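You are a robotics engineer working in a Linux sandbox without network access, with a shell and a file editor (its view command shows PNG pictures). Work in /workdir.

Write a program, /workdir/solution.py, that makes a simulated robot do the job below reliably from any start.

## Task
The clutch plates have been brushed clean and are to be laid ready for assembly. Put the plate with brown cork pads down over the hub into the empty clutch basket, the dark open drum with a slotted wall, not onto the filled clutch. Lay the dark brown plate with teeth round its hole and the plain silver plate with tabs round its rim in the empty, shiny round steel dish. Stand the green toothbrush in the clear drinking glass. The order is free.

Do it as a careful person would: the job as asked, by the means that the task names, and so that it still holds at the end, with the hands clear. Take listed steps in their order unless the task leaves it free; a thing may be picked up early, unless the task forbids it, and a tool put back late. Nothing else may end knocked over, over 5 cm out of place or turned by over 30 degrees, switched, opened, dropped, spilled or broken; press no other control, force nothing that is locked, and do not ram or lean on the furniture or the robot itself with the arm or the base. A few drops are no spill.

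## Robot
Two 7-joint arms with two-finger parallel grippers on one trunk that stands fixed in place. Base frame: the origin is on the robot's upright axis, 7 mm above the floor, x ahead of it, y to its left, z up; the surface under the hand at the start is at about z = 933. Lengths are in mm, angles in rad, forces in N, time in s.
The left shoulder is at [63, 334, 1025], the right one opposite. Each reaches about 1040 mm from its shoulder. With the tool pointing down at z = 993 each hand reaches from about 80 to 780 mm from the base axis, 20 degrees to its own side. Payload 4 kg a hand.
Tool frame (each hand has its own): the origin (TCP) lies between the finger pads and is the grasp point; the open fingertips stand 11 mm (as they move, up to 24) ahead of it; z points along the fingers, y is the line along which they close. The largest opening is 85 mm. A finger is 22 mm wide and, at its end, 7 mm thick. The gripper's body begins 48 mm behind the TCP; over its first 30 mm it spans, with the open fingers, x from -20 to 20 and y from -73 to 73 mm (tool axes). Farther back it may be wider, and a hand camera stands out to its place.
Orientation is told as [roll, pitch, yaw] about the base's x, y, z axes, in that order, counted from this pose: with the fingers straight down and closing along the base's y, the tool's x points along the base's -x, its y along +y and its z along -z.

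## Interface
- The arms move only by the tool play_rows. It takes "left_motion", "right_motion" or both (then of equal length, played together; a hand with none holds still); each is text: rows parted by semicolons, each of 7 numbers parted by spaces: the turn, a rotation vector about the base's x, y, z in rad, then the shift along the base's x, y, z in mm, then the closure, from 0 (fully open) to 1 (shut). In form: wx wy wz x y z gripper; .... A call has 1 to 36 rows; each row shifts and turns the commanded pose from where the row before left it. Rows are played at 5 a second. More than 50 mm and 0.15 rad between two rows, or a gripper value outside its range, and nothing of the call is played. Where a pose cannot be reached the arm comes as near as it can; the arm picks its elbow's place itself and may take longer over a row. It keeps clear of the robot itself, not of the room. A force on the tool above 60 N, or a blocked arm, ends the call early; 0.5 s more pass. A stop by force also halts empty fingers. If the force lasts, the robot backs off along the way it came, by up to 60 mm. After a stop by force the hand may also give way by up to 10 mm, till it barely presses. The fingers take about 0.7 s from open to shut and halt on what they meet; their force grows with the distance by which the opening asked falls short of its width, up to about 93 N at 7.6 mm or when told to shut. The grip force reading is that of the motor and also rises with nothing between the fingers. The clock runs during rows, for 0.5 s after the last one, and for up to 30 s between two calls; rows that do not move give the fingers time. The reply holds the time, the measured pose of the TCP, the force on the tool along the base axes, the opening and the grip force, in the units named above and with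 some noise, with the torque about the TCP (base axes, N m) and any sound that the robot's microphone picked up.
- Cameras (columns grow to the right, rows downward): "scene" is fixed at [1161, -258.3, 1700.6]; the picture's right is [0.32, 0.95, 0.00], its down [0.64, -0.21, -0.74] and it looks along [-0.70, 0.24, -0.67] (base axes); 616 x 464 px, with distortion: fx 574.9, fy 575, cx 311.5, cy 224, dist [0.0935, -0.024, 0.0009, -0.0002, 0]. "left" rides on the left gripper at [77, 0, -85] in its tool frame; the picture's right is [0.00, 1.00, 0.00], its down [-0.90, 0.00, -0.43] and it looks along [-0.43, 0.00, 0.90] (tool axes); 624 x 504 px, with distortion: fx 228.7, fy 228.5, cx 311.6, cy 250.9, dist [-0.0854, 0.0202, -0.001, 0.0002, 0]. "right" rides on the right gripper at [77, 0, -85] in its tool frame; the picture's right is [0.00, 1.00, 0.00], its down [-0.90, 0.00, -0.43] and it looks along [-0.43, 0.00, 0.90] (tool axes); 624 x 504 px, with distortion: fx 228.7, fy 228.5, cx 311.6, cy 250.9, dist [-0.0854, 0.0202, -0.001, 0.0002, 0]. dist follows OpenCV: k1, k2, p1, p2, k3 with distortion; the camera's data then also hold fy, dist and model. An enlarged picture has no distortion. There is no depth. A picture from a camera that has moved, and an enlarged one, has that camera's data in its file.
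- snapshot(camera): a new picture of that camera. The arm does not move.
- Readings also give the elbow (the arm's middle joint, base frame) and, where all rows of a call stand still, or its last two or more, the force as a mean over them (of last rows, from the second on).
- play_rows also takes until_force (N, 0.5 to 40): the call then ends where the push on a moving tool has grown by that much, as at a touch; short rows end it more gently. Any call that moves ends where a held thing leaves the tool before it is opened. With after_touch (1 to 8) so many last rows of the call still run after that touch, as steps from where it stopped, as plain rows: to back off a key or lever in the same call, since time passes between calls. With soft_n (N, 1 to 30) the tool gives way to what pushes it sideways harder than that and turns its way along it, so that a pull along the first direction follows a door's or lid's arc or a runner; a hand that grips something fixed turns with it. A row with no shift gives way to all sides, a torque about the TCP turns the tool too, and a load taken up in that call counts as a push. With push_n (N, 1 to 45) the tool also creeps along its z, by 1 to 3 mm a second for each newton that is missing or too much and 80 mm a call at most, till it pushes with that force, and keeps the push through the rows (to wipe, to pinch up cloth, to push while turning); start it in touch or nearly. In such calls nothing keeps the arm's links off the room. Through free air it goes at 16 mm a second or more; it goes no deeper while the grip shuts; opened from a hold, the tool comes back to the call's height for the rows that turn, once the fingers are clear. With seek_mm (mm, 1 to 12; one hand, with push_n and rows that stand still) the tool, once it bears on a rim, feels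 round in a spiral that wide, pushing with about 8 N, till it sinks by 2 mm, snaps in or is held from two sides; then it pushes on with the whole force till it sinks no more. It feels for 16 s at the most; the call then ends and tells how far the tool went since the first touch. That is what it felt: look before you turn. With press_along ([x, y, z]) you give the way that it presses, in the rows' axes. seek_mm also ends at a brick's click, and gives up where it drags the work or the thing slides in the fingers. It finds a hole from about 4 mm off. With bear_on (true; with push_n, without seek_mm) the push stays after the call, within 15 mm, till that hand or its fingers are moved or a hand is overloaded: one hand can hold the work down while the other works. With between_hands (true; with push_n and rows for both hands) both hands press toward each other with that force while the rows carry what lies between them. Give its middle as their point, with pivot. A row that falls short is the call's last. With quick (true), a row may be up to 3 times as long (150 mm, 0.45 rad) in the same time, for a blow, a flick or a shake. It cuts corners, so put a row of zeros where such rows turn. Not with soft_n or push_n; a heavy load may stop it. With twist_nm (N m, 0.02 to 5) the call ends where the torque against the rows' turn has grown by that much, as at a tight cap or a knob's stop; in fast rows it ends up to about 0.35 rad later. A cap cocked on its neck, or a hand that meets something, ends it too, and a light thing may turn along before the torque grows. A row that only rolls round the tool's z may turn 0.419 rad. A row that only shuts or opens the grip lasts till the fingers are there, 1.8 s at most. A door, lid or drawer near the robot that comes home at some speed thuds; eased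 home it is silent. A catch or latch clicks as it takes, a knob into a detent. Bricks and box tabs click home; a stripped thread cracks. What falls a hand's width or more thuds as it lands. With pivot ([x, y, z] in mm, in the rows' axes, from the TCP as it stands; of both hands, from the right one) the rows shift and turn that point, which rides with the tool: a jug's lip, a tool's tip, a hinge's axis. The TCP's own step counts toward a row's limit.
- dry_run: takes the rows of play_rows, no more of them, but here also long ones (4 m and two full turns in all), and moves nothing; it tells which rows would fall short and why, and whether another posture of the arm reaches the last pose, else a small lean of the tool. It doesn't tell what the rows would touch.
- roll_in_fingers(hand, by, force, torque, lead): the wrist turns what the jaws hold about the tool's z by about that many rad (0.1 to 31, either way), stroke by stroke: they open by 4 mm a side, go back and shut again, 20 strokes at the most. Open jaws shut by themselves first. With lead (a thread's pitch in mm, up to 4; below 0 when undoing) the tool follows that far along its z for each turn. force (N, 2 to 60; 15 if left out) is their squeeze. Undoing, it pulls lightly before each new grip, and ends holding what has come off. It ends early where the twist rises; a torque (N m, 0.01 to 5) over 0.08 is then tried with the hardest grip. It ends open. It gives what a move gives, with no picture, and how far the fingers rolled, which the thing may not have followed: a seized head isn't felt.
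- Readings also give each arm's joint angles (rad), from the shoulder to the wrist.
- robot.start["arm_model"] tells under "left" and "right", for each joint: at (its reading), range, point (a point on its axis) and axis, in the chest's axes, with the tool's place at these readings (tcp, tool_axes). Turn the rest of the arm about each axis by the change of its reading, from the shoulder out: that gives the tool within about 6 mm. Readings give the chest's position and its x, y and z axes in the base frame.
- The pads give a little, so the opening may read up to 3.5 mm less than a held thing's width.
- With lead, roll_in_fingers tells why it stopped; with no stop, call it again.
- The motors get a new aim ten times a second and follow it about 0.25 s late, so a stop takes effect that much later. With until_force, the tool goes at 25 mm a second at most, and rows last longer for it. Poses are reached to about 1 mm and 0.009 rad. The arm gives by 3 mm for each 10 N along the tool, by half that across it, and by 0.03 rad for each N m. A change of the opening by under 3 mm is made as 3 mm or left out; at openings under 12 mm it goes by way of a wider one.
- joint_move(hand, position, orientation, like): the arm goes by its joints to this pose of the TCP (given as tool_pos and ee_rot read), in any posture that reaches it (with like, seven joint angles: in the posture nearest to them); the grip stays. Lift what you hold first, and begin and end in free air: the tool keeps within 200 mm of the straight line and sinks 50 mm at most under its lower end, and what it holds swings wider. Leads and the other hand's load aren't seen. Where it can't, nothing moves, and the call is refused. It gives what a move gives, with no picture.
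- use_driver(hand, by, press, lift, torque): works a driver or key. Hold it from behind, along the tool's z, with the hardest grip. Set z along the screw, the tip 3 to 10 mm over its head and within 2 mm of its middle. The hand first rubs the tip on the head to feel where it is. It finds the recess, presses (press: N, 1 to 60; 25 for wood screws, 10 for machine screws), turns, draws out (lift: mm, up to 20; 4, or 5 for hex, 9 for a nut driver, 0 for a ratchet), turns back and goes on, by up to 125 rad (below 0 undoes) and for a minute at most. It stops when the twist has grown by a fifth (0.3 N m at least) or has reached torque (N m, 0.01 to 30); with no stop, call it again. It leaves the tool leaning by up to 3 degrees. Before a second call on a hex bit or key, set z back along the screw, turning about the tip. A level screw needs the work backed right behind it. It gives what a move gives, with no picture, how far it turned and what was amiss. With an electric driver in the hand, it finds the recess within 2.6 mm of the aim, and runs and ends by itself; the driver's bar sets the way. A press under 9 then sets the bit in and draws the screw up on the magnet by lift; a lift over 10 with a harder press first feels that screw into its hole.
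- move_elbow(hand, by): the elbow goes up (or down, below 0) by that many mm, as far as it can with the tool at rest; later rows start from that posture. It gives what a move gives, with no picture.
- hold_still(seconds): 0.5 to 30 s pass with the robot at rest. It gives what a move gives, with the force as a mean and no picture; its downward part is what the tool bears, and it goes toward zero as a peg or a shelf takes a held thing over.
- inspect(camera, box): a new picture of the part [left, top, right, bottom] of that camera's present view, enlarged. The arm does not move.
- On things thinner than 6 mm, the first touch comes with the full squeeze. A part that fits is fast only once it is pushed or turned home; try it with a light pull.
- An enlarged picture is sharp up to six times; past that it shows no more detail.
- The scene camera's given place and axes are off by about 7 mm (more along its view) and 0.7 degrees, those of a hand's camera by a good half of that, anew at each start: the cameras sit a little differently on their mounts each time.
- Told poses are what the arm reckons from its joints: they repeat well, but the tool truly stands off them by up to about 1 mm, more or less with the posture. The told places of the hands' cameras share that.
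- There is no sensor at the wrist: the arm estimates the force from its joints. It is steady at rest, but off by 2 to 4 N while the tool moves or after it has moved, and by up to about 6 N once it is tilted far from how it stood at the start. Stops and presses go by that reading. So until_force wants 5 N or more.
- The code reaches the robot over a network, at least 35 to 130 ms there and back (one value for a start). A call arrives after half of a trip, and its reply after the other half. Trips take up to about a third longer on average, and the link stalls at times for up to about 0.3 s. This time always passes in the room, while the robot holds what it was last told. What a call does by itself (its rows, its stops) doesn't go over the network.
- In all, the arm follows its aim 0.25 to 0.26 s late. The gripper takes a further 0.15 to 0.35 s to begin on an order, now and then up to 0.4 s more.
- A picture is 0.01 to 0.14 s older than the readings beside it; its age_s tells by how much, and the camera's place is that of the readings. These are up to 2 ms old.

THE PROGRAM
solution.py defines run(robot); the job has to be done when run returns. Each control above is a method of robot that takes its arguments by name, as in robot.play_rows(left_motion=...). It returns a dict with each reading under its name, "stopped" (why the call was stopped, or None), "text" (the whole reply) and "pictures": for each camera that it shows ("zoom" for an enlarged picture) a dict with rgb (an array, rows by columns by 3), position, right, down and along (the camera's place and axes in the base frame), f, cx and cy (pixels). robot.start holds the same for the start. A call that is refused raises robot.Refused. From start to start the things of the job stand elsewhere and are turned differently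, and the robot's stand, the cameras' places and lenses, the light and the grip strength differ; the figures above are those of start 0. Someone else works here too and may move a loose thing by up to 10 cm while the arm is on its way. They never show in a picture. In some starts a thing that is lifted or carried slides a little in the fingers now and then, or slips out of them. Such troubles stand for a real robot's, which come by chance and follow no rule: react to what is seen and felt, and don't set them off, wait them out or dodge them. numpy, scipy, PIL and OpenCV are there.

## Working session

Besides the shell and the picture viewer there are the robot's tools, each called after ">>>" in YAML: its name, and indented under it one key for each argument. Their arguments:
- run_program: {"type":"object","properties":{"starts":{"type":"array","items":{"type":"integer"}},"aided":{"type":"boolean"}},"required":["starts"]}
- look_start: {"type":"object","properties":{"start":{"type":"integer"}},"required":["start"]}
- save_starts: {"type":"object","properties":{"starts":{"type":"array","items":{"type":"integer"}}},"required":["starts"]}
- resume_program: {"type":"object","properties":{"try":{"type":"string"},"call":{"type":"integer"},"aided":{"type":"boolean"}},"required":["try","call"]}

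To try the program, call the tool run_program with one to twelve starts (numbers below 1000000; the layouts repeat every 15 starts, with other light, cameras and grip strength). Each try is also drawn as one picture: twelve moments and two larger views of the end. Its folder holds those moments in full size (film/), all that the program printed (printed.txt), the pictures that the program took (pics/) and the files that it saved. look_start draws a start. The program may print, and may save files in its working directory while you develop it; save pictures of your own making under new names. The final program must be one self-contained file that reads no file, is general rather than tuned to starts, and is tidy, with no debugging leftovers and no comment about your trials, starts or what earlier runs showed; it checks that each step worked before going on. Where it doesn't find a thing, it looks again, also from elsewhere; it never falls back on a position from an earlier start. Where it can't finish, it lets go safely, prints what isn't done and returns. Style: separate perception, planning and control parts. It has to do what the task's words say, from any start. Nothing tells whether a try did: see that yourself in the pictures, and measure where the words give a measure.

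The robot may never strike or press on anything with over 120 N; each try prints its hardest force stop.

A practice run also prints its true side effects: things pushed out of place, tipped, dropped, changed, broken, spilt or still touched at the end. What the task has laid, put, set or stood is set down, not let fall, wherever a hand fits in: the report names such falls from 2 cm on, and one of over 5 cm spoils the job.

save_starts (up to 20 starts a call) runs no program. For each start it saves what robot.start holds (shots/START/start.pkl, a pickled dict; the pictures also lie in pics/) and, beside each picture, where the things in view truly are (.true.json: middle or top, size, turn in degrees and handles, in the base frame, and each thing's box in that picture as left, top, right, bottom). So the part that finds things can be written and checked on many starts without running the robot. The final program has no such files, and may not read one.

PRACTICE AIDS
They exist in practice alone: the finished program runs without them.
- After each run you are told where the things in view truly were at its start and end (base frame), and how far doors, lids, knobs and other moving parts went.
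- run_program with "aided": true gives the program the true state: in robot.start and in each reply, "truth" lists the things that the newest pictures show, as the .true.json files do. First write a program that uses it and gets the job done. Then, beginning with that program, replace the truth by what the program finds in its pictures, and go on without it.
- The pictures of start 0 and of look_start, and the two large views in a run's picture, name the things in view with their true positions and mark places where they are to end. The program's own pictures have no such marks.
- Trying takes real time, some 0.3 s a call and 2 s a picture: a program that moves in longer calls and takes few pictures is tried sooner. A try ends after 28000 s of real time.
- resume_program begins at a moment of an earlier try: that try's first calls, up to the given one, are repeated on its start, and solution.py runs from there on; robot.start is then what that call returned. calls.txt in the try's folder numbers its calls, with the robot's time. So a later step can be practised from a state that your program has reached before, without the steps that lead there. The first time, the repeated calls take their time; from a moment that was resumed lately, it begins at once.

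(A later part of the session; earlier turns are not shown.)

>>> run_program:
  starts: [105,106,107,108,109,110,111,113,114,116,118,119]

```text
start 105: the program ran to its end; ended at 370 s after 285 calls; force stops 0; side effects: none; picture: runs/028_start105/film.png
truly, at the start (base frame, mm): cork-lined clutch plate middle [695.0, 202.0, 935.0], turned 35.0 degrees; clutch basket top [562.0, 66.0, 936.0], turned -94.0 degrees; toothed clutch plate middle [477.0, -128.0, 979.0], turned -94.0 degrees; steel parts dish middle [718.0, 15.0, 954.0], turned -94.0 degrees; tabbed clutch plate middle [515.0, 242.0, 984.0], turned -94.0 degrees; green toothbrush middle [382.0, 206.0, 940.0], turned 118.0 degrees; tumbler middle [475.0, -292.0, 979.0], turned 57.0 degrees; wood offcut middle [477.0, -128.0, 955.0], turned -4.0 degrees; empty clutch basket middle [562.0, 66.0, 958.0], turned -94.0 degrees
truly, at the end (base frame, mm): cork-lined clutch plate middle [562.0, 66.0, 937.0], turned -94.0 degrees; clutch basket top [562.0, 67.0, 936.0], turned -94.0 degrees; toothed clutch plate middle [721.0, 16.0, 949.0], turned -85.0 degrees; steel parts dish middle [723.0, 14.0, 954.0], turned -91.0 degrees; tabbed clutch plate middle [726.0, 16.0, 948.0], turned -26.0 degrees; green toothbrush middle [485.0, -317.0, 1026.0], turned -70.0 degrees; tumbler middle [475.0, -292.0, 979.0], turned 57.0 degrees; oiling brush middle [531.0, -598.0, 940.0], turned 86.0 degrees
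toothed plate: the toothed plate has moved
toothed plate: stopped in row 10 (left hand): the held thing left the tool
Done.

start 106: the program ran to its end; ended at 352 s after 279 calls; force stops 0; side effects: none; picture: runs/028_start106/film.png
truly, at the start (base frame, mm): cork-lined clutch plate middle [704.0, 329.0, 944.0], turned 168.0 degrees; clutch basket top [580.0, 99.0, 945.0], turned -89.0 degrees; toothed clutch plate middle [514.0, -103.0, 988.0], turned -89.0 degrees; steel parts dish middle [741.0, 62.0, 963.0], turned -89.0 degrees; tabbed clutch plate middle [517.0, 269.0, 993.0], turned -89.0 degrees; green toothbrush middle [357.0, 147.0, 950.0], turned -115.0 degrees; tumbler middle [454.0, -457.0, 988.0], turned -118.0 degrees; wood offcut middle [514.0, -103.0, 965.0], turned 1.0 degrees; empty clutch basket middle [580.0, 99.0, 967.0], turned -89.0 degrees
truly, at the end (base frame, mm): cork-lined clutch plate middle [580.0, 98.0, 947.0], turned 32.0 degrees; clutch basket top [580.0, 99.0, 945.0], turned -89.0 degrees; toothed clutch plate middle [744.0, 56.0, 959.0], turned -105.0 degrees; steel parts dish middle [741.0, 62.0, 963.0], turned -89.0 degrees; tabbed clutch plate middle [743.0, 65.0, 957.0], turned -30.0 degrees; green toothbrush middle [462.0, -482.0, 1035.0], turned -71.0 degrees; tumbler middle [454.0, -457.0, 988.0], turned -118.0 degrees
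truly, parts that move: idle screw of the near carburettor turns from 0 (shut) to 720 (open) degrees: 0 at the start, 0 to 0 on the way, 0 at the end
Done.

start 107: the program ran to its end; ended at 388 s after 302 calls; force stops 0; side effects: none; picture: runs/028_start107/film.png
truly, at the start (base frame, mm): cork-lined clutch plate middle [821.0, 205.0, 944.0], turned -98.0 degrees; clutch basket top [707.0, 42.0, 945.0], turned -92.0 degrees; toothed clutch plate middle [631.0, -157.0, 988.0], turned -92.0 degrees; steel parts dish middle [865.0, -3.0, 963.0], turned -92.0 degrees; tabbed clutch plate middle [651.0, 214.0, 993.0], turned -92.0 degrees; green toothbrush middle [582.0, 163.0, 950.0], turned -91.0 degrees; tumbler middle [477.0, -359.0, 988.0], turned 82.0 degrees; wood offcut middle [631.0, -157.0, 965.0], turned -2.0 degrees; wood offcut middle [681.0, 222.0, 967.0], turned -92.0 degrees
truly, at the end (base frame, mm): cork-lined clutch plate middle [704.0, 40.0, 947.0], turned -92.0 degrees; clutch basket top [706.0, 40.0, 945.0], turned -91.0 degrees; toothed clutch plate middle [866.0, -7.0, 959.0], turned -100.0 degrees; steel parts dish middle [865.0, -3.0, 963.0], turned -92.0 degrees; tabbed clutch plate middle [867.0, -3.0, 957.0], turned -30.0 degrees; green toothbrush middle [481.0, -386.0, 1034.0], turned -83.0 degrees; tumbler middle [477.0, -359.0, 988.0], turned 82.0 degrees
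Done.

start 108: the program ran to its end; ended at 430 s after 335 calls; force stops 0; side effects: none; picture: runs/028_start108/film.png
truly, at the start (base frame, mm): cork-lined clutch plate middle [674.0, 333.0, 935.0], turned -158.0 degrees; clutch basket top [545.0, 104.0, 936.0], turned -90.0 degrees; toothed clutch plate middle [473.0, -95.0, 979.0], turned -90.0 degrees; steel parts dish middle [704.0, 63.0, 954.0], turned -90.0 degrees; tabbed clutch plate middle [486.0, 276.0, 984.0], turned -90.0 degrees; green toothbrush middle [332.0, 159.0, 940.0], turned -101.0 degrees; tumbler middle [344.0, -286.0, 979.0], turned 171.0 degrees; wood offcut middle [473.0, -95.0, 956.0], turned 0.0 degrees; empty clutch basket middle [545.0, 104.0, 959.0], turned -90.0 degrees
truly, at the end (base frame, mm): cork-lined clutch plate middle [544.0, 104.0, 938.0], turned 149.0 degrees; clutch basket top [545.0, 104.0, 936.0], turned -90.0 degrees; toothed clutch plate middle [704.0, 64.0, 949.0], turned -105.0 degrees; steel parts dish middle [704.0, 63.0, 954.0], turned -90.0 degrees; tabbed clutch plate middle [708.0, 65.0, 948.0], turned -30.0 degrees; green toothbrush middle [351.0, -312.0, 1025.0], turned -73.0 degrees; tumbler middle [344.0, -286.0, 979.0], turned 171.0 degrees; oiling brush middle [558.0, -561.0, 941.0], turned 90.0 degrees
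truly, parts that move: idle screw of the near carburettor turns from 0 (shut) to 720 (open) degrees: 0 at the start, 0 to 0 on the way, 0 at the end; idle screw of the far carburettor turns from 0 (shut) to 720 (open) degrees: 0 at the start, 0 to 0 on the way, 0 at the end
toothed plate: the toothed plate has moved
toothed plate: the toothed plate was not found
toothed plate: stopped in row 4 (left hand): the held thing left the tool
cork plate: stopped in row 9 (left hand): the held thing left the tool
Done.

start 109: the program ran to its end; ended at 350 s after 270 calls; force stops 0; side effects: none; picture: runs/028_start109/film.png
truly, at the start (base frame, mm): cork-lined clutch plate middle [691.0, 406.0, 937.0], turned -99.0 degrees; clutch basket top [574.0, 170.0, 938.0], turned -87.0 degrees; toothed clutch plate middle [515.0, -33.0, 981.0], turned -87.0 degrees; steel parts dish middle [736.0, 139.0, 956.0], turned -87.0 degrees; tabbed clutch plate middle [505.0, 338.0, 986.0], turned -87.0 degrees; green toothbrush middle [342.0, 70.0, 943.0], turned 105.0 degrees; tumbler middle [516.0, -210.0, 981.0], turned -164.0 degrees; wood offcut middle [515.0, -33.0, 958.0], turned 3.0 degrees; empty clutch basket middle [574.0, 170.0, 961.0], turned -87.0 degrees
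truly, at the end (base frame, mm): cork-lined clutch plate middle [571.0, 171.0, 940.0], turned -148.0 degrees; clutch basket top [572.0, 170.0, 938.0], turned -87.0 degrees; toothed clutch plate middle [739.0, 135.0, 952.0], turned -86.0 degrees; steel parts dish middle [736.0, 139.0, 956.0], turned -87.0 degrees; tabbed clutch plate middle [739.0, 139.0, 950.0], turned -10.0 degrees; green toothbrush middle [522.0, -236.0, 1028.0], turned -77.0 degrees; tumbler middle [516.0, -210.0, 981.0], turned -164.0 degrees
truly, parts that move: idle screw of the near carburettor turns from 0 (shut) to 720 (open) degrees: 0 at the start, 0 to 0 on the way, 0 at the end
Done.

start 110: the program ran to its end; ended at 292 s after 245 calls; force stops 0; side effects: none; picture: runs/028_start110/film.png
truly, at the start (base frame, mm): cork-lined clutch plate middle [735.0, 219.0, 949.0], turned 22.0 degrees; clutch basket top [518.0, 54.0, 950.0], turned -96.0 degrees; toothed clutch plate middle [426.0, -137.0, 993.0], turned -96.0 degrees; steel parts dish middle [673.0, -4.0, 969.0], turned -96.0 degrees; tabbed clutch plate middle [478.0, 231.0, 998.0], turned -96.0 degrees; green toothbrush middle [324.0, 85.0, 955.0], turned -77.0 degrees; tumbler middle [332.0, -348.0, 994.0], turned 134.0 degrees; wood offcut middle [426.0, -137.0, 970.0], turned -6.0 degrees; wood offcut middle [508.0, 236.0, 973.0], turned -96.0 degrees; empty clutch basket middle [518.0, 54.0, 973.0], turned -96.0 degrees; hardwood board middle [674.0, -214.0, 954.0], turned -96.0 degrees; red rag middle [700.0, -187.0, 965.0], its own corners [[569.0, -135.0, 961.0], [628.0, -272.0, 961.0], [807.0, -278.0, 959.0], [726.0, -91.0, 955.0]], 54% lying open
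truly, at the end (base frame, mm): cork-lined clutch plate middle [516.0, 54.0, 952.0], turned -37.0 degrees; clutch basket top [517.0, 54.0, 950.0], turned -96.0 degrees; toothed clutch plate middle [673.0, -12.0, 964.0], turned -106.0 degrees; steel parts dish middle [673.0, -4.0, 969.0], turned -96.0 degrees; tabbed clutch plate middle [677.0, -3.0, 962.0], turned -40.0 degrees; green toothbrush middle [333.0, -375.0, 1040.0], turned -87.0 degrees; tumbler middle [332.0, -348.0, 994.0], turned 134.0 degrees; oiling brush middle [463.0, -609.0, 955.0], turned 84.0 degrees; steel wash tray middle [569.0, -611.0, 985.0], turned -96.0 degrees
Done.

start 111: the program ran to its end; ended at 362 s after 281 calls; force stops 0; side effects: none; picture: runs/028_start111/film.png
truly, at the start (base frame, mm): cork-lined clutch plate middle [830.0, 246.0, 943.0], turned 6.0 degrees; clutch basket top [495.0, 167.0, 944.0], turned -88.0 degrees; toothed clutch plate middle [432.0, -35.0, 987.0], turned -88.0 degrees; steel parts dish middle [656.0, 133.0, 962.0], turned -88.0 degrees; tabbed clutch plate middle [429.0, 336.0, 992.0], turned -88.0 degrees; green toothbrush middle [300.0, 337.0, 948.0], turned -91.0 degrees; tumbler middle [441.0, -204.0, 987.0], turned -60.0 degrees; wood offcut middle [432.0, -35.0, 964.0], turned 2.0 degrees; wood offcut middle [458.0, 346.0, 966.0], turned -88.0 degrees; empty clutch basket middle [495.0, 167.0, 966.0], turned -88.0 degrees; hardwood board middle [688.0, -74.0, 947.0], turned -88.0 degrees; red rag middle [710.0, -44.0, 958.0], its own corners [[573.0, -11.0, 953.0], [652.0, -139.0, 954.0], [830.0, -118.0, 952.0], [721.0, 56.0, 953.0]], 54% lying open
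truly, at the end (base frame, mm): cork-lined clutch plate middle [494.0, 168.0, 946.0], turned -89.0 degrees; clutch basket top [495.0, 167.0, 944.0], turned -88.0 degrees; toothed clutch plate middle [655.0, 126.0, 957.0], turned -120.0 degrees; steel parts dish middle [656.0, 133.0, 962.0], turned -88.0 degrees; tabbed clutch plate middle [655.0, 130.0, 956.0], turned 139.0 degrees; green toothbrush middle [449.0, -230.0, 1033.0], turned -73.0 degrees; tumbler middle [441.0, -204.0, 987.0], turned -60.0 degrees; oiling brush middle [538.0, -497.0, 949.0], turned 92.0 degrees; wood offcut middle [458.0, 346.0, 966.0], turned -88.0 degrees
truly, parts that move: idle screw of the near carburettor turns from 0 (shut) to 720 (open) degrees: 0 at the start, 0 to 0 on the way, 0 at the end
tabbed plate: the tabbed plate has moved
Done.

start 113: the program ran to its end; ended at 310 s after 245 calls; force stops 0; side effects: none; picture: runs/028_start113/film.png
truly, at the start (base frame, mm): cork-lined clutch plate middle [764.0, 306.0, 939.0], turned -127.0 degrees; clutch basket top [549.0, 148.0, 941.0], turned -88.0 degrees; toothed clutch plate middle [486.0, -55.0, 983.0], turned -88.0 degrees; steel parts dish middle [710.0, 114.0, 959.0], turned -88.0 degrees; tabbed clutch plate middle [483.0, 317.0, 988.0], turned -88.0 degrees; green toothbrush middle [416.0, 104.0, 945.0], turned 123.0 degrees; tumbler middle [460.0, -360.0, 984.0], turned -53.0 degrees; wood offcut middle [486.0, -55.0, 960.0], turned 2.0 degrees; wood offcut middle [512.0, 327.0, 963.0], turned -88.0 degrees; empty clutch basket middle [549.0, 148.0, 963.0], turned -88.0 degrees
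truly, at the end (base frame, mm): cork-lined clutch plate middle [547.0, 147.0, 942.0], turned 91.0 degrees; clutch basket top [547.0, 147.0, 941.0], turned -88.0 degrees; toothed clutch plate middle [710.0, 109.0, 954.0], turned -125.0 degrees; steel parts dish middle [711.0, 114.0, 959.0], turned -88.0 degrees; tabbed clutch plate middle [714.0, 117.0, 952.0], turned -29.0 degrees; green toothbrush middle [470.0, -385.0, 1030.0], turned -68.0 degrees; tumbler middle [460.0, -360.0, 984.0], turned -53.0 degrees
truly, parts that move: idle screw of the near carburettor turns from 0 (shut) to 720 (open) degrees: 0 at the start, 0 to 0 on the way, 0 at the end
Done.

start 114: the program ran to its end; ended at 338 s after 257 calls; force stops 0; side effects: none; picture: runs/028_start114/film.png
truly, at the start (base frame, mm): cork-lined clutch plate middle [665.0, 225.0, 941.0], turned 157.0 degrees; clutch basket top [532.0, 65.0, 942.0], turned -89.0 degrees; toothed clutch plate middle [464.0, -136.0, 985.0], turned -89.0 degrees; steel parts dish middle [693.0, 26.0, 960.0], turned -89.0 degrees; tabbed clutch plate middle [471.0, 236.0, 990.0], turned -89.0 degrees; green toothbrush middle [304.0, -36.0, 946.0], turned -77.0 degrees; tumbler middle [383.0, -430.0, 985.0], turned -41.0 degrees; wood offcut middle [464.0, -136.0, 962.0], turned 1.0 degrees; wood offcut middle [501.0, 245.0, 964.0], turned -89.0 degrees; empty clutch basket middle [532.0, 65.0, 965.0], turned -89.0 degrees
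truly, at the end (base frame, mm): cork-lined clutch plate middle [532.0, 65.0, 944.0], turned 91.0 degrees; clutch basket top [532.0, 65.0, 942.0], turned -90.0 degrees; toothed clutch plate middle [692.0, 24.0, 955.0], turned -121.0 degrees; steel parts dish middle [693.0, 26.0, 960.0], turned -89.0 degrees; tabbed clutch plate middle [696.0, 29.0, 954.0], turned -28.0 degrees; green toothbrush middle [383.0, -457.0, 1032.0], turned -89.0 degrees; tumbler middle [383.0, -431.0, 985.0], turned -41.0 degrees; oiling brush middle [557.0, -600.0, 947.0], turned 91.0 degrees
truly, parts that move: idle screw of the near carburettor turns from 0 (shut) to 720 (open) degrees: 0 at the start, 0 to 0 on the way, 0 at the end
toothed plate: the toothed plate has moved
cork plate: the cork plate has moved
Done.

start 116: the program ran to its end; ended at 346 s after 268 calls; force stops 0; side effects: none; picture: runs/028_start116/film.png
truly, at the start (base frame, mm): cork-lined clutch plate middle [811.0, 222.0, 949.0], turned -134.0 degrees; clutch basket top [569.0, 36.0, 950.0], turned -89.0 degrees; toothed clutch plate middle [503.0, -165.0, 993.0], turned -89.0 degrees; steel parts dish middle [730.0, 0.0, 968.0], turned -89.0 degrees; tabbed clutch plate middle [505.0, 206.0, 998.0], turned -89.0 degrees; green toothbrush middle [365.0, 152.0, 955.0], turned 34.0 degrees; tumbler middle [352.0, -325.0, 993.0], turned 98.0 degrees; wood offcut middle [503.0, -165.0, 970.0], turned 1.0 degrees; empty clutch basket middle [569.0, 36.0, 972.0], turned -89.0 degrees
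truly, at the end (base frame, mm): cork-lined clutch plate middle [568.0, 36.0, 952.0], turned 151.0 degrees; clutch basket top [567.0, 37.0, 950.0], turned -89.0 degrees; toothed clutch plate middle [731.0, -6.0, 964.0], turned -101.0 degrees; steel parts dish middle [730.0, 0.0, 968.0], turned -89.0 degrees; tabbed clutch plate middle [734.0, 2.0, 962.0], turned -30.0 degrees; green toothbrush middle [350.0, -352.0, 1039.0], turned -95.0 degrees; tumbler middle [352.0, -325.0, 993.0], turned 98.0 degrees
Done.

start 118: the program ran to its end; ended at 746 s after 593 calls; force stops 0; side effects: none; picture: runs/028_start118/film.png
truly, at the start (base frame, mm): cork-lined clutch plate middle [741.0, 270.0, 938.0], turned 135.0 degrees; clutch basket top [535.0, 121.0, 939.0], turned -87.0 degrees; toothed clutch plate middle [474.0, -82.0, 982.0], turned -87.0 degrees; steel parts dish middle [696.0, 88.0, 957.0], turned -87.0 degrees; tabbed clutch plate middle [467.0, 289.0, 987.0], turned -87.0 degrees; green toothbrush middle [355.0, 227.0, 944.0], turned -100.0 degrees; tumbler middle [514.0, -385.0, 982.0], turned 88.0 degrees; wood offcut middle [474.0, -82.0, 959.0], turned 3.0 degrees; wood offcut middle [497.0, 299.0, 961.0], turned -87.0 degrees; empty clutch basket middle [535.0, 121.0, 962.0], turned -87.0 degrees
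truly, at the end (base frame, mm): cork-lined clutch plate middle [534.0, 120.0, 941.0], turned 94.0 degrees; clutch basket top [535.0, 120.0, 939.0], turned -87.0 degrees; toothed clutch plate middle [704.0, 80.0, 951.0], turned -91.0 degrees; steel parts dish middle [696.0, 88.0, 957.0], turned -87.0 degrees; tabbed clutch plate middle [687.0, 105.0, 966.0], turned 10.0 degrees; green toothbrush middle [518.0, -411.0, 1028.0], turned -81.0 degrees; tumbler middle [514.0, -385.0, 982.0], turned 88.0 degrees; oiling brush middle [584.0, -543.0, 944.0], turned 93.0 degrees
truly, parts that move: idle screw of the near carburettor turns from 0 (shut) to 720 (open) degrees: 0 at the start, 0 to 0 on the way, 0 at the end; idle screw of the far carburettor turns from 0 (shut) to 720 (open) degrees: 0 at the start, 0 to 0 on the way, 0 at the end
tabbed plate: stopped in row 9 (left hand): the held thing left the tool
tabbed plate: stopped in row 5 (left hand): the held thing left the tool
tabbed plate: stopped in row 3 (left hand): the held thing left the tool
tabbed plate: there is no room to grip the tabbed plate
tabbed plate: there is no room to grip the tabbed plate
cork plate: stopped in row 13 (left hand): the held thing left the tool
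cork plate: the cork plate could not be brought into the clutch basket
cork plate: stopped in row 5 (left hand): the held thing left the tool
cork plate: the clutch basket was not found
cork plate: the clutch basket was not found
tabbed plate: stopped in row 8 (left hand): the held thing left the tool
tabbed plate: stopped in row 5 (left hand): the held thing left the tool
tabbed plate: there is no room to grip the tabbed plate
tabbed plate: there is no room to grip the tabbed plate
cork plate: the clutch basket was not found
Not done: the tabbed plate is not in the steel dish (there is no room to grip the tabbed plate).

start 119: the program ran to its end; ended at 413 s after 316 calls; force stops 0; side effects: none; picture: runs/028_start119/film.png
truly, at the start (base frame, mm): cork-lined clutch plate middle [783.0, 331.0, 943.0], turned -158.0 degrees; clutch basket top [588.0, 114.0, 944.0], turned -85.0 degrees; toothed clutch plate middle [536.0, -91.0, 987.0], turned -85.0 degrees; steel parts dish middle [751.0, 88.0, 962.0], turned -85.0 degrees; tabbed clutch plate middle [514.0, 280.0, 992.0], turned -85.0 degrees; green toothbrush middle [411.0, 141.0, 948.0], turned 100.0 degrees; tumbler middle [548.0, -327.0, 987.0], turned -41.0 degrees; wood offcut middle [536.0, -91.0, 963.0], turned 5.0 degrees; wood offcut middle [543.0, 291.0, 966.0], turned -85.0 degrees; empty clutch basket middle [588.0, 114.0, 967.0], turned -85.0 degrees
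truly, at the end (base frame, mm): cork-lined clutch plate middle [589.0, 115.0, 946.0], turned 96.0 degrees; clutch basket top [588.0, 114.0, 944.0], turned -85.0 degrees; toothed clutch plate middle [751.0, 83.0, 957.0], turned -90.0 degrees; steel parts dish middle [751.0, 88.0, 962.0], turned -85.0 degrees; tabbed clutch plate middle [753.0, 87.0, 956.0], turned 69.0 degrees; green toothbrush middle [564.0, -349.0, 1033.0], turned -54.0 degrees; tumbler middle [548.0, -327.0, 987.0], turned -41.0 degrees
tabbed plate: stopped in row 9 (left hand): the held thing left the tool
tabbed plate: stopped in row 5 (left hand): the held thing left the tool
cork plate: stopped in row 5 (left hand): the held thing left the tool
Done.
```

```bash
cd /workdir && wc -l solution.py src/*.py && ls runs/028_start118 && cat runs/028_start118/printed.txt && ls runs/028_start118/pics | head -100
```

```text
  1847 solution.py
   175 src/a_geometry.py
   554 src/b_perception.py
   495 src/c_planning.py
   137 src/d_arm.py
   486 src/e_job.py
  3694 total
calls.txt
film
film.png
pics
printed.txt
solution.py
tabbed plate: stopped in row 9 (left hand): the held thing left the tool
tabbed plate: stopped in row 5 (left hand): the held thing left the tool
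tabbed plate: stopped in row 3 (left hand): the held thing left the tool
tabbed plate: there is no room to grip the tabbed plate
tabbed plate: there is no room to grip the tabbed plate
cork plate: stopped in row 13 (left hand): the held thing left the tool
cork plate: the cork plate could not be brought into the clutch basket
cork plate: stopped in row 5 (left hand): the held thing left the tool
cork plate: the clutch basket was not found
cork plate: the clutch basket was not found
tabbed plate: stopped in row 8 (left hand): the held thing left the tool
tabbed plate: stopped in row 5 (left hand): the held thing left the tool
tabbed plate: there is no room to grip the tabbed plate
tabbed plate: there is no room to grip the tabbed plate
cork plate: the clutch basket was not found
Not done: the tabbed plate is not in the steel dish (there is no room to grip the tabbed plate).
000_left.json
000_left.png
000_right.json
000_right.png
000_scene.json
000_scene.png
011_zoom.json
011_zoom.png
012_zoom.json
012_zoom.png
014_zoom.json
014_zoom.png
015_zoom.json
015_zoom.png
017_zoom.json
017_zoom.png
018_zoom.json
018_zoom.png
019_zoom.json
019_zoom.png
020_zoom.json
020_zoom.png
023_zoom.json
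023_zoom.png
025_zoom.json
025_zoom.png
028_zoom.json
028_zoom.png
029_zoom.json
029_zoom.png
030_zoom.json
030_zoom.png
032_zoom.json
032_zoom.png
033_zoom.json
033_zoom.png
036_zoom.json
036_zoom.png
040_zoom.json
040_zoom.png
042_zoom.json
042_zoom.png
046_zoom.json
046_zoom.png
048_zoom.json
048_zoom.png
051_zoom.json
051_zoom.png
054_zoom.json
054_zoom.png
057_zoom.json
057_zoom.png
059_zoom.json
059_zoom.png
061_zoom.json
061_zoom.png
064_zoom.json
064_zoom.png
066_zoom.json
066_zoom.png
068_zoom.json
068_zoom.png
072_zoom.json
072_zoom.png
074_zoom.json
074_zoom.png
083_zoom.json
083_zoom.png
091_zoom.json
091_zoom.png
101_zoom.json
101_zoom.png
107_zoom.json
107_zoom.png
109_zoom.json
109_zoom.png
112_zoom.json
112_zoom.png
113_zoom.json
113_zoom.png
114_zoom.json
114_zoom.png
118_zoom.json
118_zoom.png
120_zoom.json
120_zoom.png
122_zoom.json
122_zoom.png
125_zoom.json
125_zoom.png
133_zoom.json
133_zoom.png
140_zoom.json
140_zoom.png
142_zoom.json
142_zoom.png
144_zoom.json
144_zoom.png
145_zoom.json
145_zoom.png
```

```bash
cd /workdir && cat src/e_job.py
```

```text
def enlarge(robot, camera, pose, point, radius):
    """A new picture of a level disc round a point, by a camera that stands at this pose."""
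    lens = robot.start["pictures"][camera]
    rim = pose.local(point + radius * heading(np.arange(16) * np.pi / 8))
    pixels = rim[:, :2] / np.maximum(rim[:, 2:], 10) * lens["f"] + (lens["cx"], lens["cy"])
    size = np.array(lens["rgb"].shape[1::-1])
    low = np.clip(pixels.min(0), 0, size - 40)
    part = np.r_[low, np.clip(pixels.max(0), low + 40, size)].astype(int).tolist()
    return robot.inspect(camera=camera, box=part)["pictures"]["zoom"]


class Eye:
    """An arm's camera, and where it truly sits against its told place."""

    def __init__(self, robot, arm):
        self.robot, self.arm = robot, arm
        self.mount = arm.pose.inverse() @ camera_pose(robot.start["pictures"][arm.side])
        self.correction, self.calibrated = Pose(np.zeros(3)), False

    def view(self, point, radius):
        picture = enlarge(self.robot, self.arm.side, self.arm.pose @ self.mount, point, radius)
        hand = np.vstack(hand_balls(self.arm.gap, webbed=False))
        return View(picture, self.correction, self.in_room(hand))

    def from_afar(self, thing):
        """A view by the scene camera, for a thing that the hand hides from its own."""
        pose = camera_pose(self.robot.start["pictures"]["scene"])
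        radius = OUTLINES[thing.kind].radius + 40
        picture = enlarge(self.robot, "scene", pose, middle_of(thing), radius)
        return View(picture, Pose(np.zeros(3)), self.in_room(self.arm.balls()))

    def in_room(self, balls):
        return np.c_[self.arm.pose.world(balls[:, :3]), balls[:, 3]]

    def past_load(self, view):
        """The view with what the arm holds masked as well."""
        if self.arm.load:
            view.hide(self.in_room(load_balls(self.arm.load)))
        return view

    def close_up(self, thing, margin):
        return self.past_load(self.view(middle_of(thing), OUTLINES[thing.kind].radius + margin))


class Scout:
    """Takes the hand cameras round the table and keeps the bench up to date."""

    NOMINAL_LEVEL = 938.0
    GRID = [(400, 250), (700, 250), (700, -50), (400, -50), (400, -350), (700, -350),
            (950, -50), (950, 250), (550, 450), (550, -600), (550, 100), (550, -200)]
    CALIBRATION_VIEWS = [dict(aside=70, pitch=12, distance=170),
                         dict(aside=35, pitch=48, distance=170, aim=8),
                         dict(pitch=0, distance=260, aim=0),
                         dict(aside=-35, pitch=48, distance=170, aim=8),
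                         dict(aside=-70, pitch=12, distance=170)]

    def __init__(self, robot, arms):
        self.arms = arms
        self.eyes = {arm: Eye(robot, arm) for arm in arms}
        self.bench = Bench(self.NOMINAL_LEVEL)
        self.level_known = False
        self.resting = set()

    def travel(self, arm, goal):
        """Take an arm to a pose over the table, with the other one out of its way."""
        for other in self.arms:
            if other is not arm:
                self.rest(other)
        self.resting.discard(arm)
        arm.travel(self.bench, goal)

    def rest(self, arm):
        if arm not in self.resting:
            arm.travel(self.bench, upright_pose(self.bench, arm.reach, arm.outward * 55 * DEG))
            self.resting.add(arm)

    def face(self, arm, point, **how):
        """Turn a camera on a point: this arm's if it can. Returns that eye, or None."""
        if arm.load:
            how.update(beside=-np.copysign(30, arm.load.p[1]), aim=0)
        for looker in [arm] if arm.load else sorted(self.arms, key=lambda other: other is not arm):
            tool = plan_view(self.bench, looker.reach, point, looker.balls(), **how)
            if tool is not None:
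                self.travel(looker, tool)
                return self.eyes[looker]
        return None

    def heights(self, kind, view):
        """Between which heights a thing may seem to stand, if its size is not quite known."""
        level = self.bench.level
        doubt = 0.07 * (view.pose.p[2] - level) + (3 if self.level_known else 10)
        return level - doubt, level + doubt + (55 if kind in PLATES else 0)

    def note(self, match):
        """Enter a thing on the bench; what stands on the table is scaled to do so."""
        thing, level = match.thing, self.bench.level
        if thing.pose.tilt < 2.5 * DEG:
            thing = thing.at(thing.pose.flat())
        if not thing.askew and (thing.kind not in PLATES or thing.p[2] < level + 12):
            thing = match.view.at_level(thing, level)
        self.bench.put(thing)
        return thing

    def scan(self, arm, place, kinds):
        """Look over the table round a place. Returns the kinds found there."""
        point = np.array([*place[:2], self.bench.level])
        eye = self.face(arm, point, distance=380, aim=6)
        if not eye:
            return set()
        wide = eye.past_load(eye.view(point, 220))
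        leads = []
        for kind in kinds:
            guess = self.bench.things.get(kind, Thing(kind, None)).at(Pose(point))
            leads += [refine(wide, thing)
                      for thing in search(wide, guess, 190, self.heights(kind, wide), guess.askew)]
        seen = []
        for lead in sorted(filter(is_likely, leads), key=lambda match: -match.support):
            thing = lead.thing
            if all(norm((thing.p - other.thing.p)[:2]) > 40 for other in seen):
                seen += filter(None, [identify(eye.close_up(thing, 30), thing)])
        found = set()
        for match in seen:
            if match.thing.kind not in found and self.is_real(arm, match):
                found.add(self.note(match).kind)
        return found

    def is_real(self, arm, match):
        """Whether a match that might be chance is seen at the same place from another side."""
        thing = match.thing
        if thing.kind == BRUSH or (OUTLINES[thing.kind].period and thing.pose.tilt < 5 * DEG):
            return True
        aside = wrap(bearing(thing.p - match.view.pose.p) - bearing(thing.p - arm.reach.shoulder))
        other = self.sight(arm, thing, aside=-np.copysign(45, aside), pitch=30, distance=220)
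        return bool(other) and norm(other.thing.p - thing.p) < 16

    def survey(self, arm):
        """Look over the table, place by place, until all things and blocks have been seen."""
        missing = {*GOALS, *GOALS.values()}
        for place in self.GRID:
            if missing:
                missing -= self.scan(arm, place, sorted(missing))
        self.calibrate(arm)
        for thing in filter(self.bench.is_on_block, list(self.bench.things.values())):
            self.locate(arm, thing.kind)

    def sight(self, arm, thing, **how):
        """Look closely at where a thing should be."""
        eye = self.face(arm, middle_of(thing), **how)
        if not eye:
            return None
        view = eye.close_up(thing, 28)
        return recognise(view, thing, 25, self.heights(thing.kind, view))

    def examine(self, arm, thing):
        """A thing's match where it should be, or None. A fallen brush needs several views."""
        match = self.sight(arm, thing, **(dict(pitch=30, distance=230) if arm.load else {}))
        if match and thing.kind == BRUSH and thing.askew:
            views = [match.view, *self.side_views(arm, match.thing.p, 60, 130)]
            match.thing = place_bar(views, match.thing, self.bench.level)
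        return match if match and match.thing else None

    def side_views(self, arm, point, aside, radius):
        """Slanting views of a point from the left and from the right."""
        eyes = (self.face(arm, point, aside=angle, pitch=35, distance=280, aim=5)
                for angle in (aside, -aside))
        return [eye.view(point, radius) for eye in eyes if eye]

    def locate(self, arm, kind):
        """Find where a thing is now; if it is not where it was, look round for it."""
        bench, known = self.bench, self.bench.things.get(kind)
        match = known and self.examine(arm, known)
        places = self.GRID
        if known:
            places = sorted([known.p[:2], *places], key=lambda place: norm(place - known.p[:2]))
        for place in places[:3] if arm.load else places:
            if not match and self.scan(arm, place, [kind]):
                match = self.examine(arm, bench.things[kind])
        if not match:
            if known:
                bench.things[kind] = known.at(known.pose, askew=kind in GOALS)
            raise Impasse(f"the {kind} was not found")
        thing = self.note(match)
        self.map_block(arm, thing)
        return thing

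    def map_block(self, arm, thing):
        """If a thing is a plate that lies on a block, enter that on the bench."""
        if self.bench.is_on_block(thing) and (eye := self.face(arm, thing.p)):
            self.bench.add_block(*find_block(eye.view(thing.p, 120), thing, self.bench.level))

    def calibrate(self, arm):
        """Find the camera's true mount and the table's height from views round the basket."""
        eye = self.eyes[arm]
        if eye.calibrated:
            return
        if BASKET not in self.bench.things:
            self.locate(arm, BASKET)
        basket = self.bench.things[BASKET]
        matches = [self.sight(arm, basket, **how) for how in self.CALIBRATION_VIEWS
                   if plan_view(self.bench, arm.reach, middle_of(basket), arm.balls(), **how)]
        matches = [match for match in matches if match]
        miss = np.inf
        if len(matches) >= 4:
            basket = matches[0].thing
            matches = [turned_like(match, basket) for match in matches]
            basket, change, miss = adjust(basket, matches, freedom(scale=0.05, mount=(4, 0.007)), 3)
        if miss > 1.2:
            self.locate(arm, BASKET)
            raise Setback("the views of the basket do not agree")
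        eye.correction, eye.calibrated = eye.correction @ change, True
        self.bench.things[BASKET] = basket
        self.bench.set_level(basket.p[2])
        self.level_known = True


class Worker:
    """Picks each thing up and puts it in its place, checking every step."""

    def __init__(self, robot):
        self.robot = robot
        self.arms = [Arm(robot, side) for side in ("left", "right")]
        self.scout = Scout(robot, self.arms)
        self.bench = self.scout.bench
        self.taken_from = self.afar = None
        self.failed_grips = {kind: [] for kind in GOALS}

    @property
    def eye(self):
        return self.scout.eyes[self.arm]

    def find_stray(self, kind):
        """Look at a thing and its goal. Returns the thing, unless it is in its place."""
        self.scout.calibrate(self.arm)
        covered = kind == CORK and self.bench.at_goal(CORK, 70)
        if not covered:
            self.find_goal(kind)
        if kind == BRUSH and self.bench.at_goal(BRUSH, 110) and self.brush_stands():
            return None
        thing = self.scout.locate(self.arm, kind)
        return None if kind in PLATES and self.bench.is_laid(thing) else thing

    def put_away(self, thing):
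        if thing.kind == CORK and self.bench.at_goal(CORK, 20):
            self.ease_in(thing)
            return
        arm = self.handier_arm(thing)
        if arm is not self.arm:
            self.arm = arm
            self.scout.calibrate(arm)
            self.find_goal(thing.kind)
            thing = self.scout.locate(arm, thing.kind)
        self.pick(thing)
        self.place()

    def handier_arm(self, thing):
        """The arm at work, unless the other one has it much easier."""
        return min(self.arms, key=lambda arm: (0 if arm is self.arm else 2.0) + plan_grip(
            self.bench, arm.reach, thing, self.failed_grips[thing.kind])[1])

    def pick(self, thing):
        arm, failed = self.arm, self.failed_grips[thing.kind]
        grip, _ = plan_grip(self.bench, arm.reach, thing, failed)
        if grip is None:
            raise Impasse(f"there is no room to grip the {thing.kind}")
        arm.opening = grip.opening
        self.scout.travel(arm, grip.on(thing, 60))
        thing = self.look_again(thing).thing
        failed.append(grip.on(thing))
        if arm.feel(grip.on(thing, 20 if thing.kind == BRUSH else 14), step=5, force=10):
            raise Setback("something is in the hand's way")
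        thing = self.touch_down(thing, grip)
        if grip.edge is not None:
            thing = self.draw_over_edge(thing, grip)
        self.taken_from = arm.pose.raised(1.0 if thing.kind == BRUSH else 0.0)
        arm.set_fingers(grip.squeeze, self.taken_from)
        if not arm.holds():
            raise Setback(f"the fingers missed the {thing.kind}")
        arm.load = thing.at(arm.pose.inverse() @ thing.pose, askew=True)
        self.bench.absent.add(thing.kind)
        arm.move(arm.aim.raised(10 + grip.depth), step=3)
        self.check_load()
        failed.pop()

    def look_again(self, thing):
        """Match a thing that lies under the open hand; if it lies flat, at its known level."""
        view = self.eye.close_up(thing, 15)
        match = recognise(view, thing, 10, thing.p[2] + np.array([-8, 8]), shown=0.3)
        if not match or norm(match.thing.p - thing.p) > 14:
            raise Setback(f"the {thing.kind} has moved")
        match = turned_like(match, thing)
        if thing.pose.tilt < 2.5 * DEG:
            match.thing = view.at_level(match.thing.at(match.thing.pose.flat()), thing.p[2])
        return match

    def touch_down(self, thing, grip):
        """Lower the open fingers onto what the thing lies on, which tells its height and size."""
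        arm = self.arm
        match = self.look_again(thing)
        thing = match.thing
        for clear in (14 if thing.kind == BRUSH else 6, 3):
            arm.settle(grip.on(thing, clear))
            touched = arm.feel(grip.on(thing, -GRIP_DEPTH))
            error = arm.pose.p[2] - grip.on(thing).p[2]
            if error > 5.5:
                raise Setback(f"the fingers came down on top of the {thing.kind}")
            if not touched or (thing.askew and abs(error) > 2):
                break
            thing = match.view.at_level(match.thing, thing.p[2] + error)
            if norm(grip.on(thing).p - arm.pose.p) < 1.5:
                break
        return thing

    def draw_over_edge(self, plate, grip):
        """Draw a plate out by its hole, bit by bit, until the fingers sink beside its block."""
        arm, start, outward = self.arm, plate.p, unit(grip.edge)
        for _ in range(20):
            left = (start + grip.edge - plate.p) @ outward
            if arm.pose.p[2] < grip.on(plate, -grip.depth / 2).p[2] or left < 9:
                return plate
            step = np.clip(left - 16, 4, 9)
            arm.move(grip.on(plate, 0.2).moved(outward * (step + 5)), step=3)
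            plate = self.look_again(plate.at(plate.pose.moved(outward * step))).thing
            arm.settle(grip.on(plate, 1.5))
            arm.feel(grip.on(plate, -grip.depth))
        raise Setback(f"the {plate.kind} could not be drawn over the edge")

    def check_load(self):
        """Make sure that the load is held, and see how."""
        arm = self.arm
        if not arm.holds():
            raise Setback(f"the {arm.load.kind} is not in the fingers")
        if arm.load.kind in PLATES:
            held = arm.load.at(arm.pose @ arm.load.pose)
            match = follow(self.eye.view(held.p, 70), held)
            if not match:
                raise Setback(f"the {held.kind} does not sit right in the fingers")
            arm.load = held.at(arm.pose.inverse() @ match.thing.pose)

    def plan_release(self, near=None):
        release, _ = plan_release(self.bench, self.arm.reach, self.arm.load, near)
        if release is None:
            raise Setback(f"the {GOALS[self.arm.load.kind]} is out of reach")
        return release

    def find_goal(self, kind):
        """Locate a thing's goal; the glass, which the hand will hide, in the scene camera too."""
        goal, self.afar = self.scout.locate(self.arm, GOALS[kind]), None
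        if goal.kind == GLASS:
            self.afar = recognise(self.eye.from_afar(goal), goal, 35, goal.p[2] + np.array([-8, 8]))
        return goal

    def sees_goal(self):
        """Whether the load's goal is still where it was found."""
        if self.afar:
            return bool(follow_goal(self.eye.from_afar(self.afar.thing), self.afar.thing))
        goal = self.bench.things[GOALS[self.arm.load.kind]]
        goal = follow_goal(self.eye.close_up(goal, 10), goal)
        if goal and goal.kind == BASKET:
            self.bench.put(goal)
        return bool(goal)

    def bring_down(self, watchful):
        """Bring the load to where it can be let go. False if its goal is not there."""
        arm = self.arm
        release = self.plan_release()
        self.scout.travel(arm, way_in(self.bench, arm.load, release)[0])
        self.check_load()
        if watchful and not self.sees_goal():
            return False
        release = self.plan_release(release)
        way = way_in(self.bench, arm.load, release)
        arm.move(*way, step=6)
        arm.feel(release, step=5, force=8)
        if arm.pose.p[2] > release.p[2] + 5 or (watchful and not self.sees_goal()):
            arm.move(*way[::-1], step=10)
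            return False
        if arm.load.kind == CORK:
            self.line_up(release)
        return True

    def line_up(self, release):
        """Bring the held plate's middle and tabs exactly over the hub and the slots."""
        arm = self.arm
        for _ in range(3):
            self.check_load()
            release = self.plan_release(release)
            now, wanted = arm.pose @ arm.load.pose, release @ arm.load.pose
            if norm((wanted.p - now.p)[:2]) < 0.4 and abs(wrap(wanted.yaw - now.yaw)) < 0.007:
                break
            arm.settle(release)

    def place(self):
        arm = self.arm
        kind, watchful = arm.load.kind, True
        for _ in range(3):
            if self.bring_down(watchful):
                break
            before = self.bench.things[GOALS[kind]]
            watchful = norm(self.find_goal(kind).p - before.p) > 8
        else:
            raise Setback(f"the {kind} could not be brought into the {GOALS[kind]}")
        self.let_go({CORK: 4.5, BRUSH: 10}.get(kind, 8))
        back = -arm.aim.R[:, 2] * 45 + UP * 15 if kind == BRUSH else UP * 45
        arm.move(arm.reach.within(arm.aim.moved(back)), step=12)
        arm.opening = WIDE_OPEN

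    def let_go(self, wider):
        arm = self.arm
        pose = arm.pose @ arm.load.pose
        if not arm.holds():
            pose = pose.flat().raised(self.taken_from.p[2] - arm.pose.p[2])
        self.bench.put(arm.load.at(pose.flat() if arm.load.kind in PLATES else pose))
        arm.load = None
        arm.set_fingers(arm.gap + wider)

    def brush_stands(self):
        glass = self.bench.things[GLASS]
        views = self.scout.side_views(self.arm, glass.p + UP * 80, 40, 100)
        return bool(views) and standing_share(views, glass) > 0.85

    def ease_in(self, plate):
        """With both fingertips on a plate that hangs on the basket, turn it until it drops in."""
        arm, basket = self.arm, self.bench.things[BASKET]
        basket = follow_goal(self.eye.close_up(basket, 10), basket) or basket
        press, sweep = plan_nudge(self.bench, arm.reach, plate)
        arm.opening = NUDGE_OPENING * plate.scale
        self.scout.travel(arm, press.raised(55))
        arm.feel(press.raised(8), step=5, force=10)
        if arm.feel(press.raised(-12)):
            pressed = arm.pose.raised(-1.5)
            centred = pressed.moved((basket.p - plate.p) * (1, 1, 0))
            arm.move(pressed, *(centred.turned(UP * angle, basket.p)
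                                for angle in np.linspace(0, sweep, 28)), step=2)
        arm.move(arm.aim.raised(60), step=12)
        arm.opening = WIDE_OPEN

    def recover(self):
        """After a setback: put back what is still held, and get clear."""
        arm = self.arm
        with suppress(Setback, self.robot.Refused):
            if arm.load and arm.holds():
                if norm(arm.pose.p - self.taken_from.p) > 30:
                    self.scout.travel(arm, self.taken_from.raised(40))
                arm.feel(self.taken_from, step=4)
        with suppress(Setback, self.robot.Refused):
            if arm.load:
                self.let_go(6 if arm.holds() else 13)
        with suppress(Setback, self.robot.Refused):
            if self.bench.clearance(arm.pose, arm.balls()) < 40:
                arm.move(arm.reach.within(arm.aim.raised(60)), step=12)
        arm.opening = WIDE_OPEN

    def work_at(self, kind, attempts):
        """Try to put a thing in its place. Returns None if it is there, else what went wrong."""
        trouble, impasses = "it did not stay there", 0
        for attempt in range(attempts + 1):
            try:
                stray = self.find_stray(kind)
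                if not stray:
                    return None
                if attempt < attempts:
                    self.put_away(stray)
            except (Setback, self.robot.Refused) as setback:
                trouble, impasses = str(setback), impasses + isinstance(setback, Impasse)
                print(f"{kind}: {trouble}")
                self.recover()
            if impasses > 1:
                break
        return trouble


def run(robot):
    worker = Worker(robot)
    with suppress(Setback, robot.Refused):
        worker.scout.survey(worker.arm)
    undone = dict.fromkeys(GOALS)
    for attempts in (8, 5):
        undone = {kind: trouble for kind in undone if (trouble := worker.work_at(kind, attempts))}
    for arm in worker.arms:
        with suppress(Setback, robot.Refused):
            worker.scout.rest(arm)
    for kind, trouble in undone.items():
        print(f"Not done: the {kind} is not in the {GOALS[kind]} ({trouble}).")
    if not undone:
        print("Done.")
```

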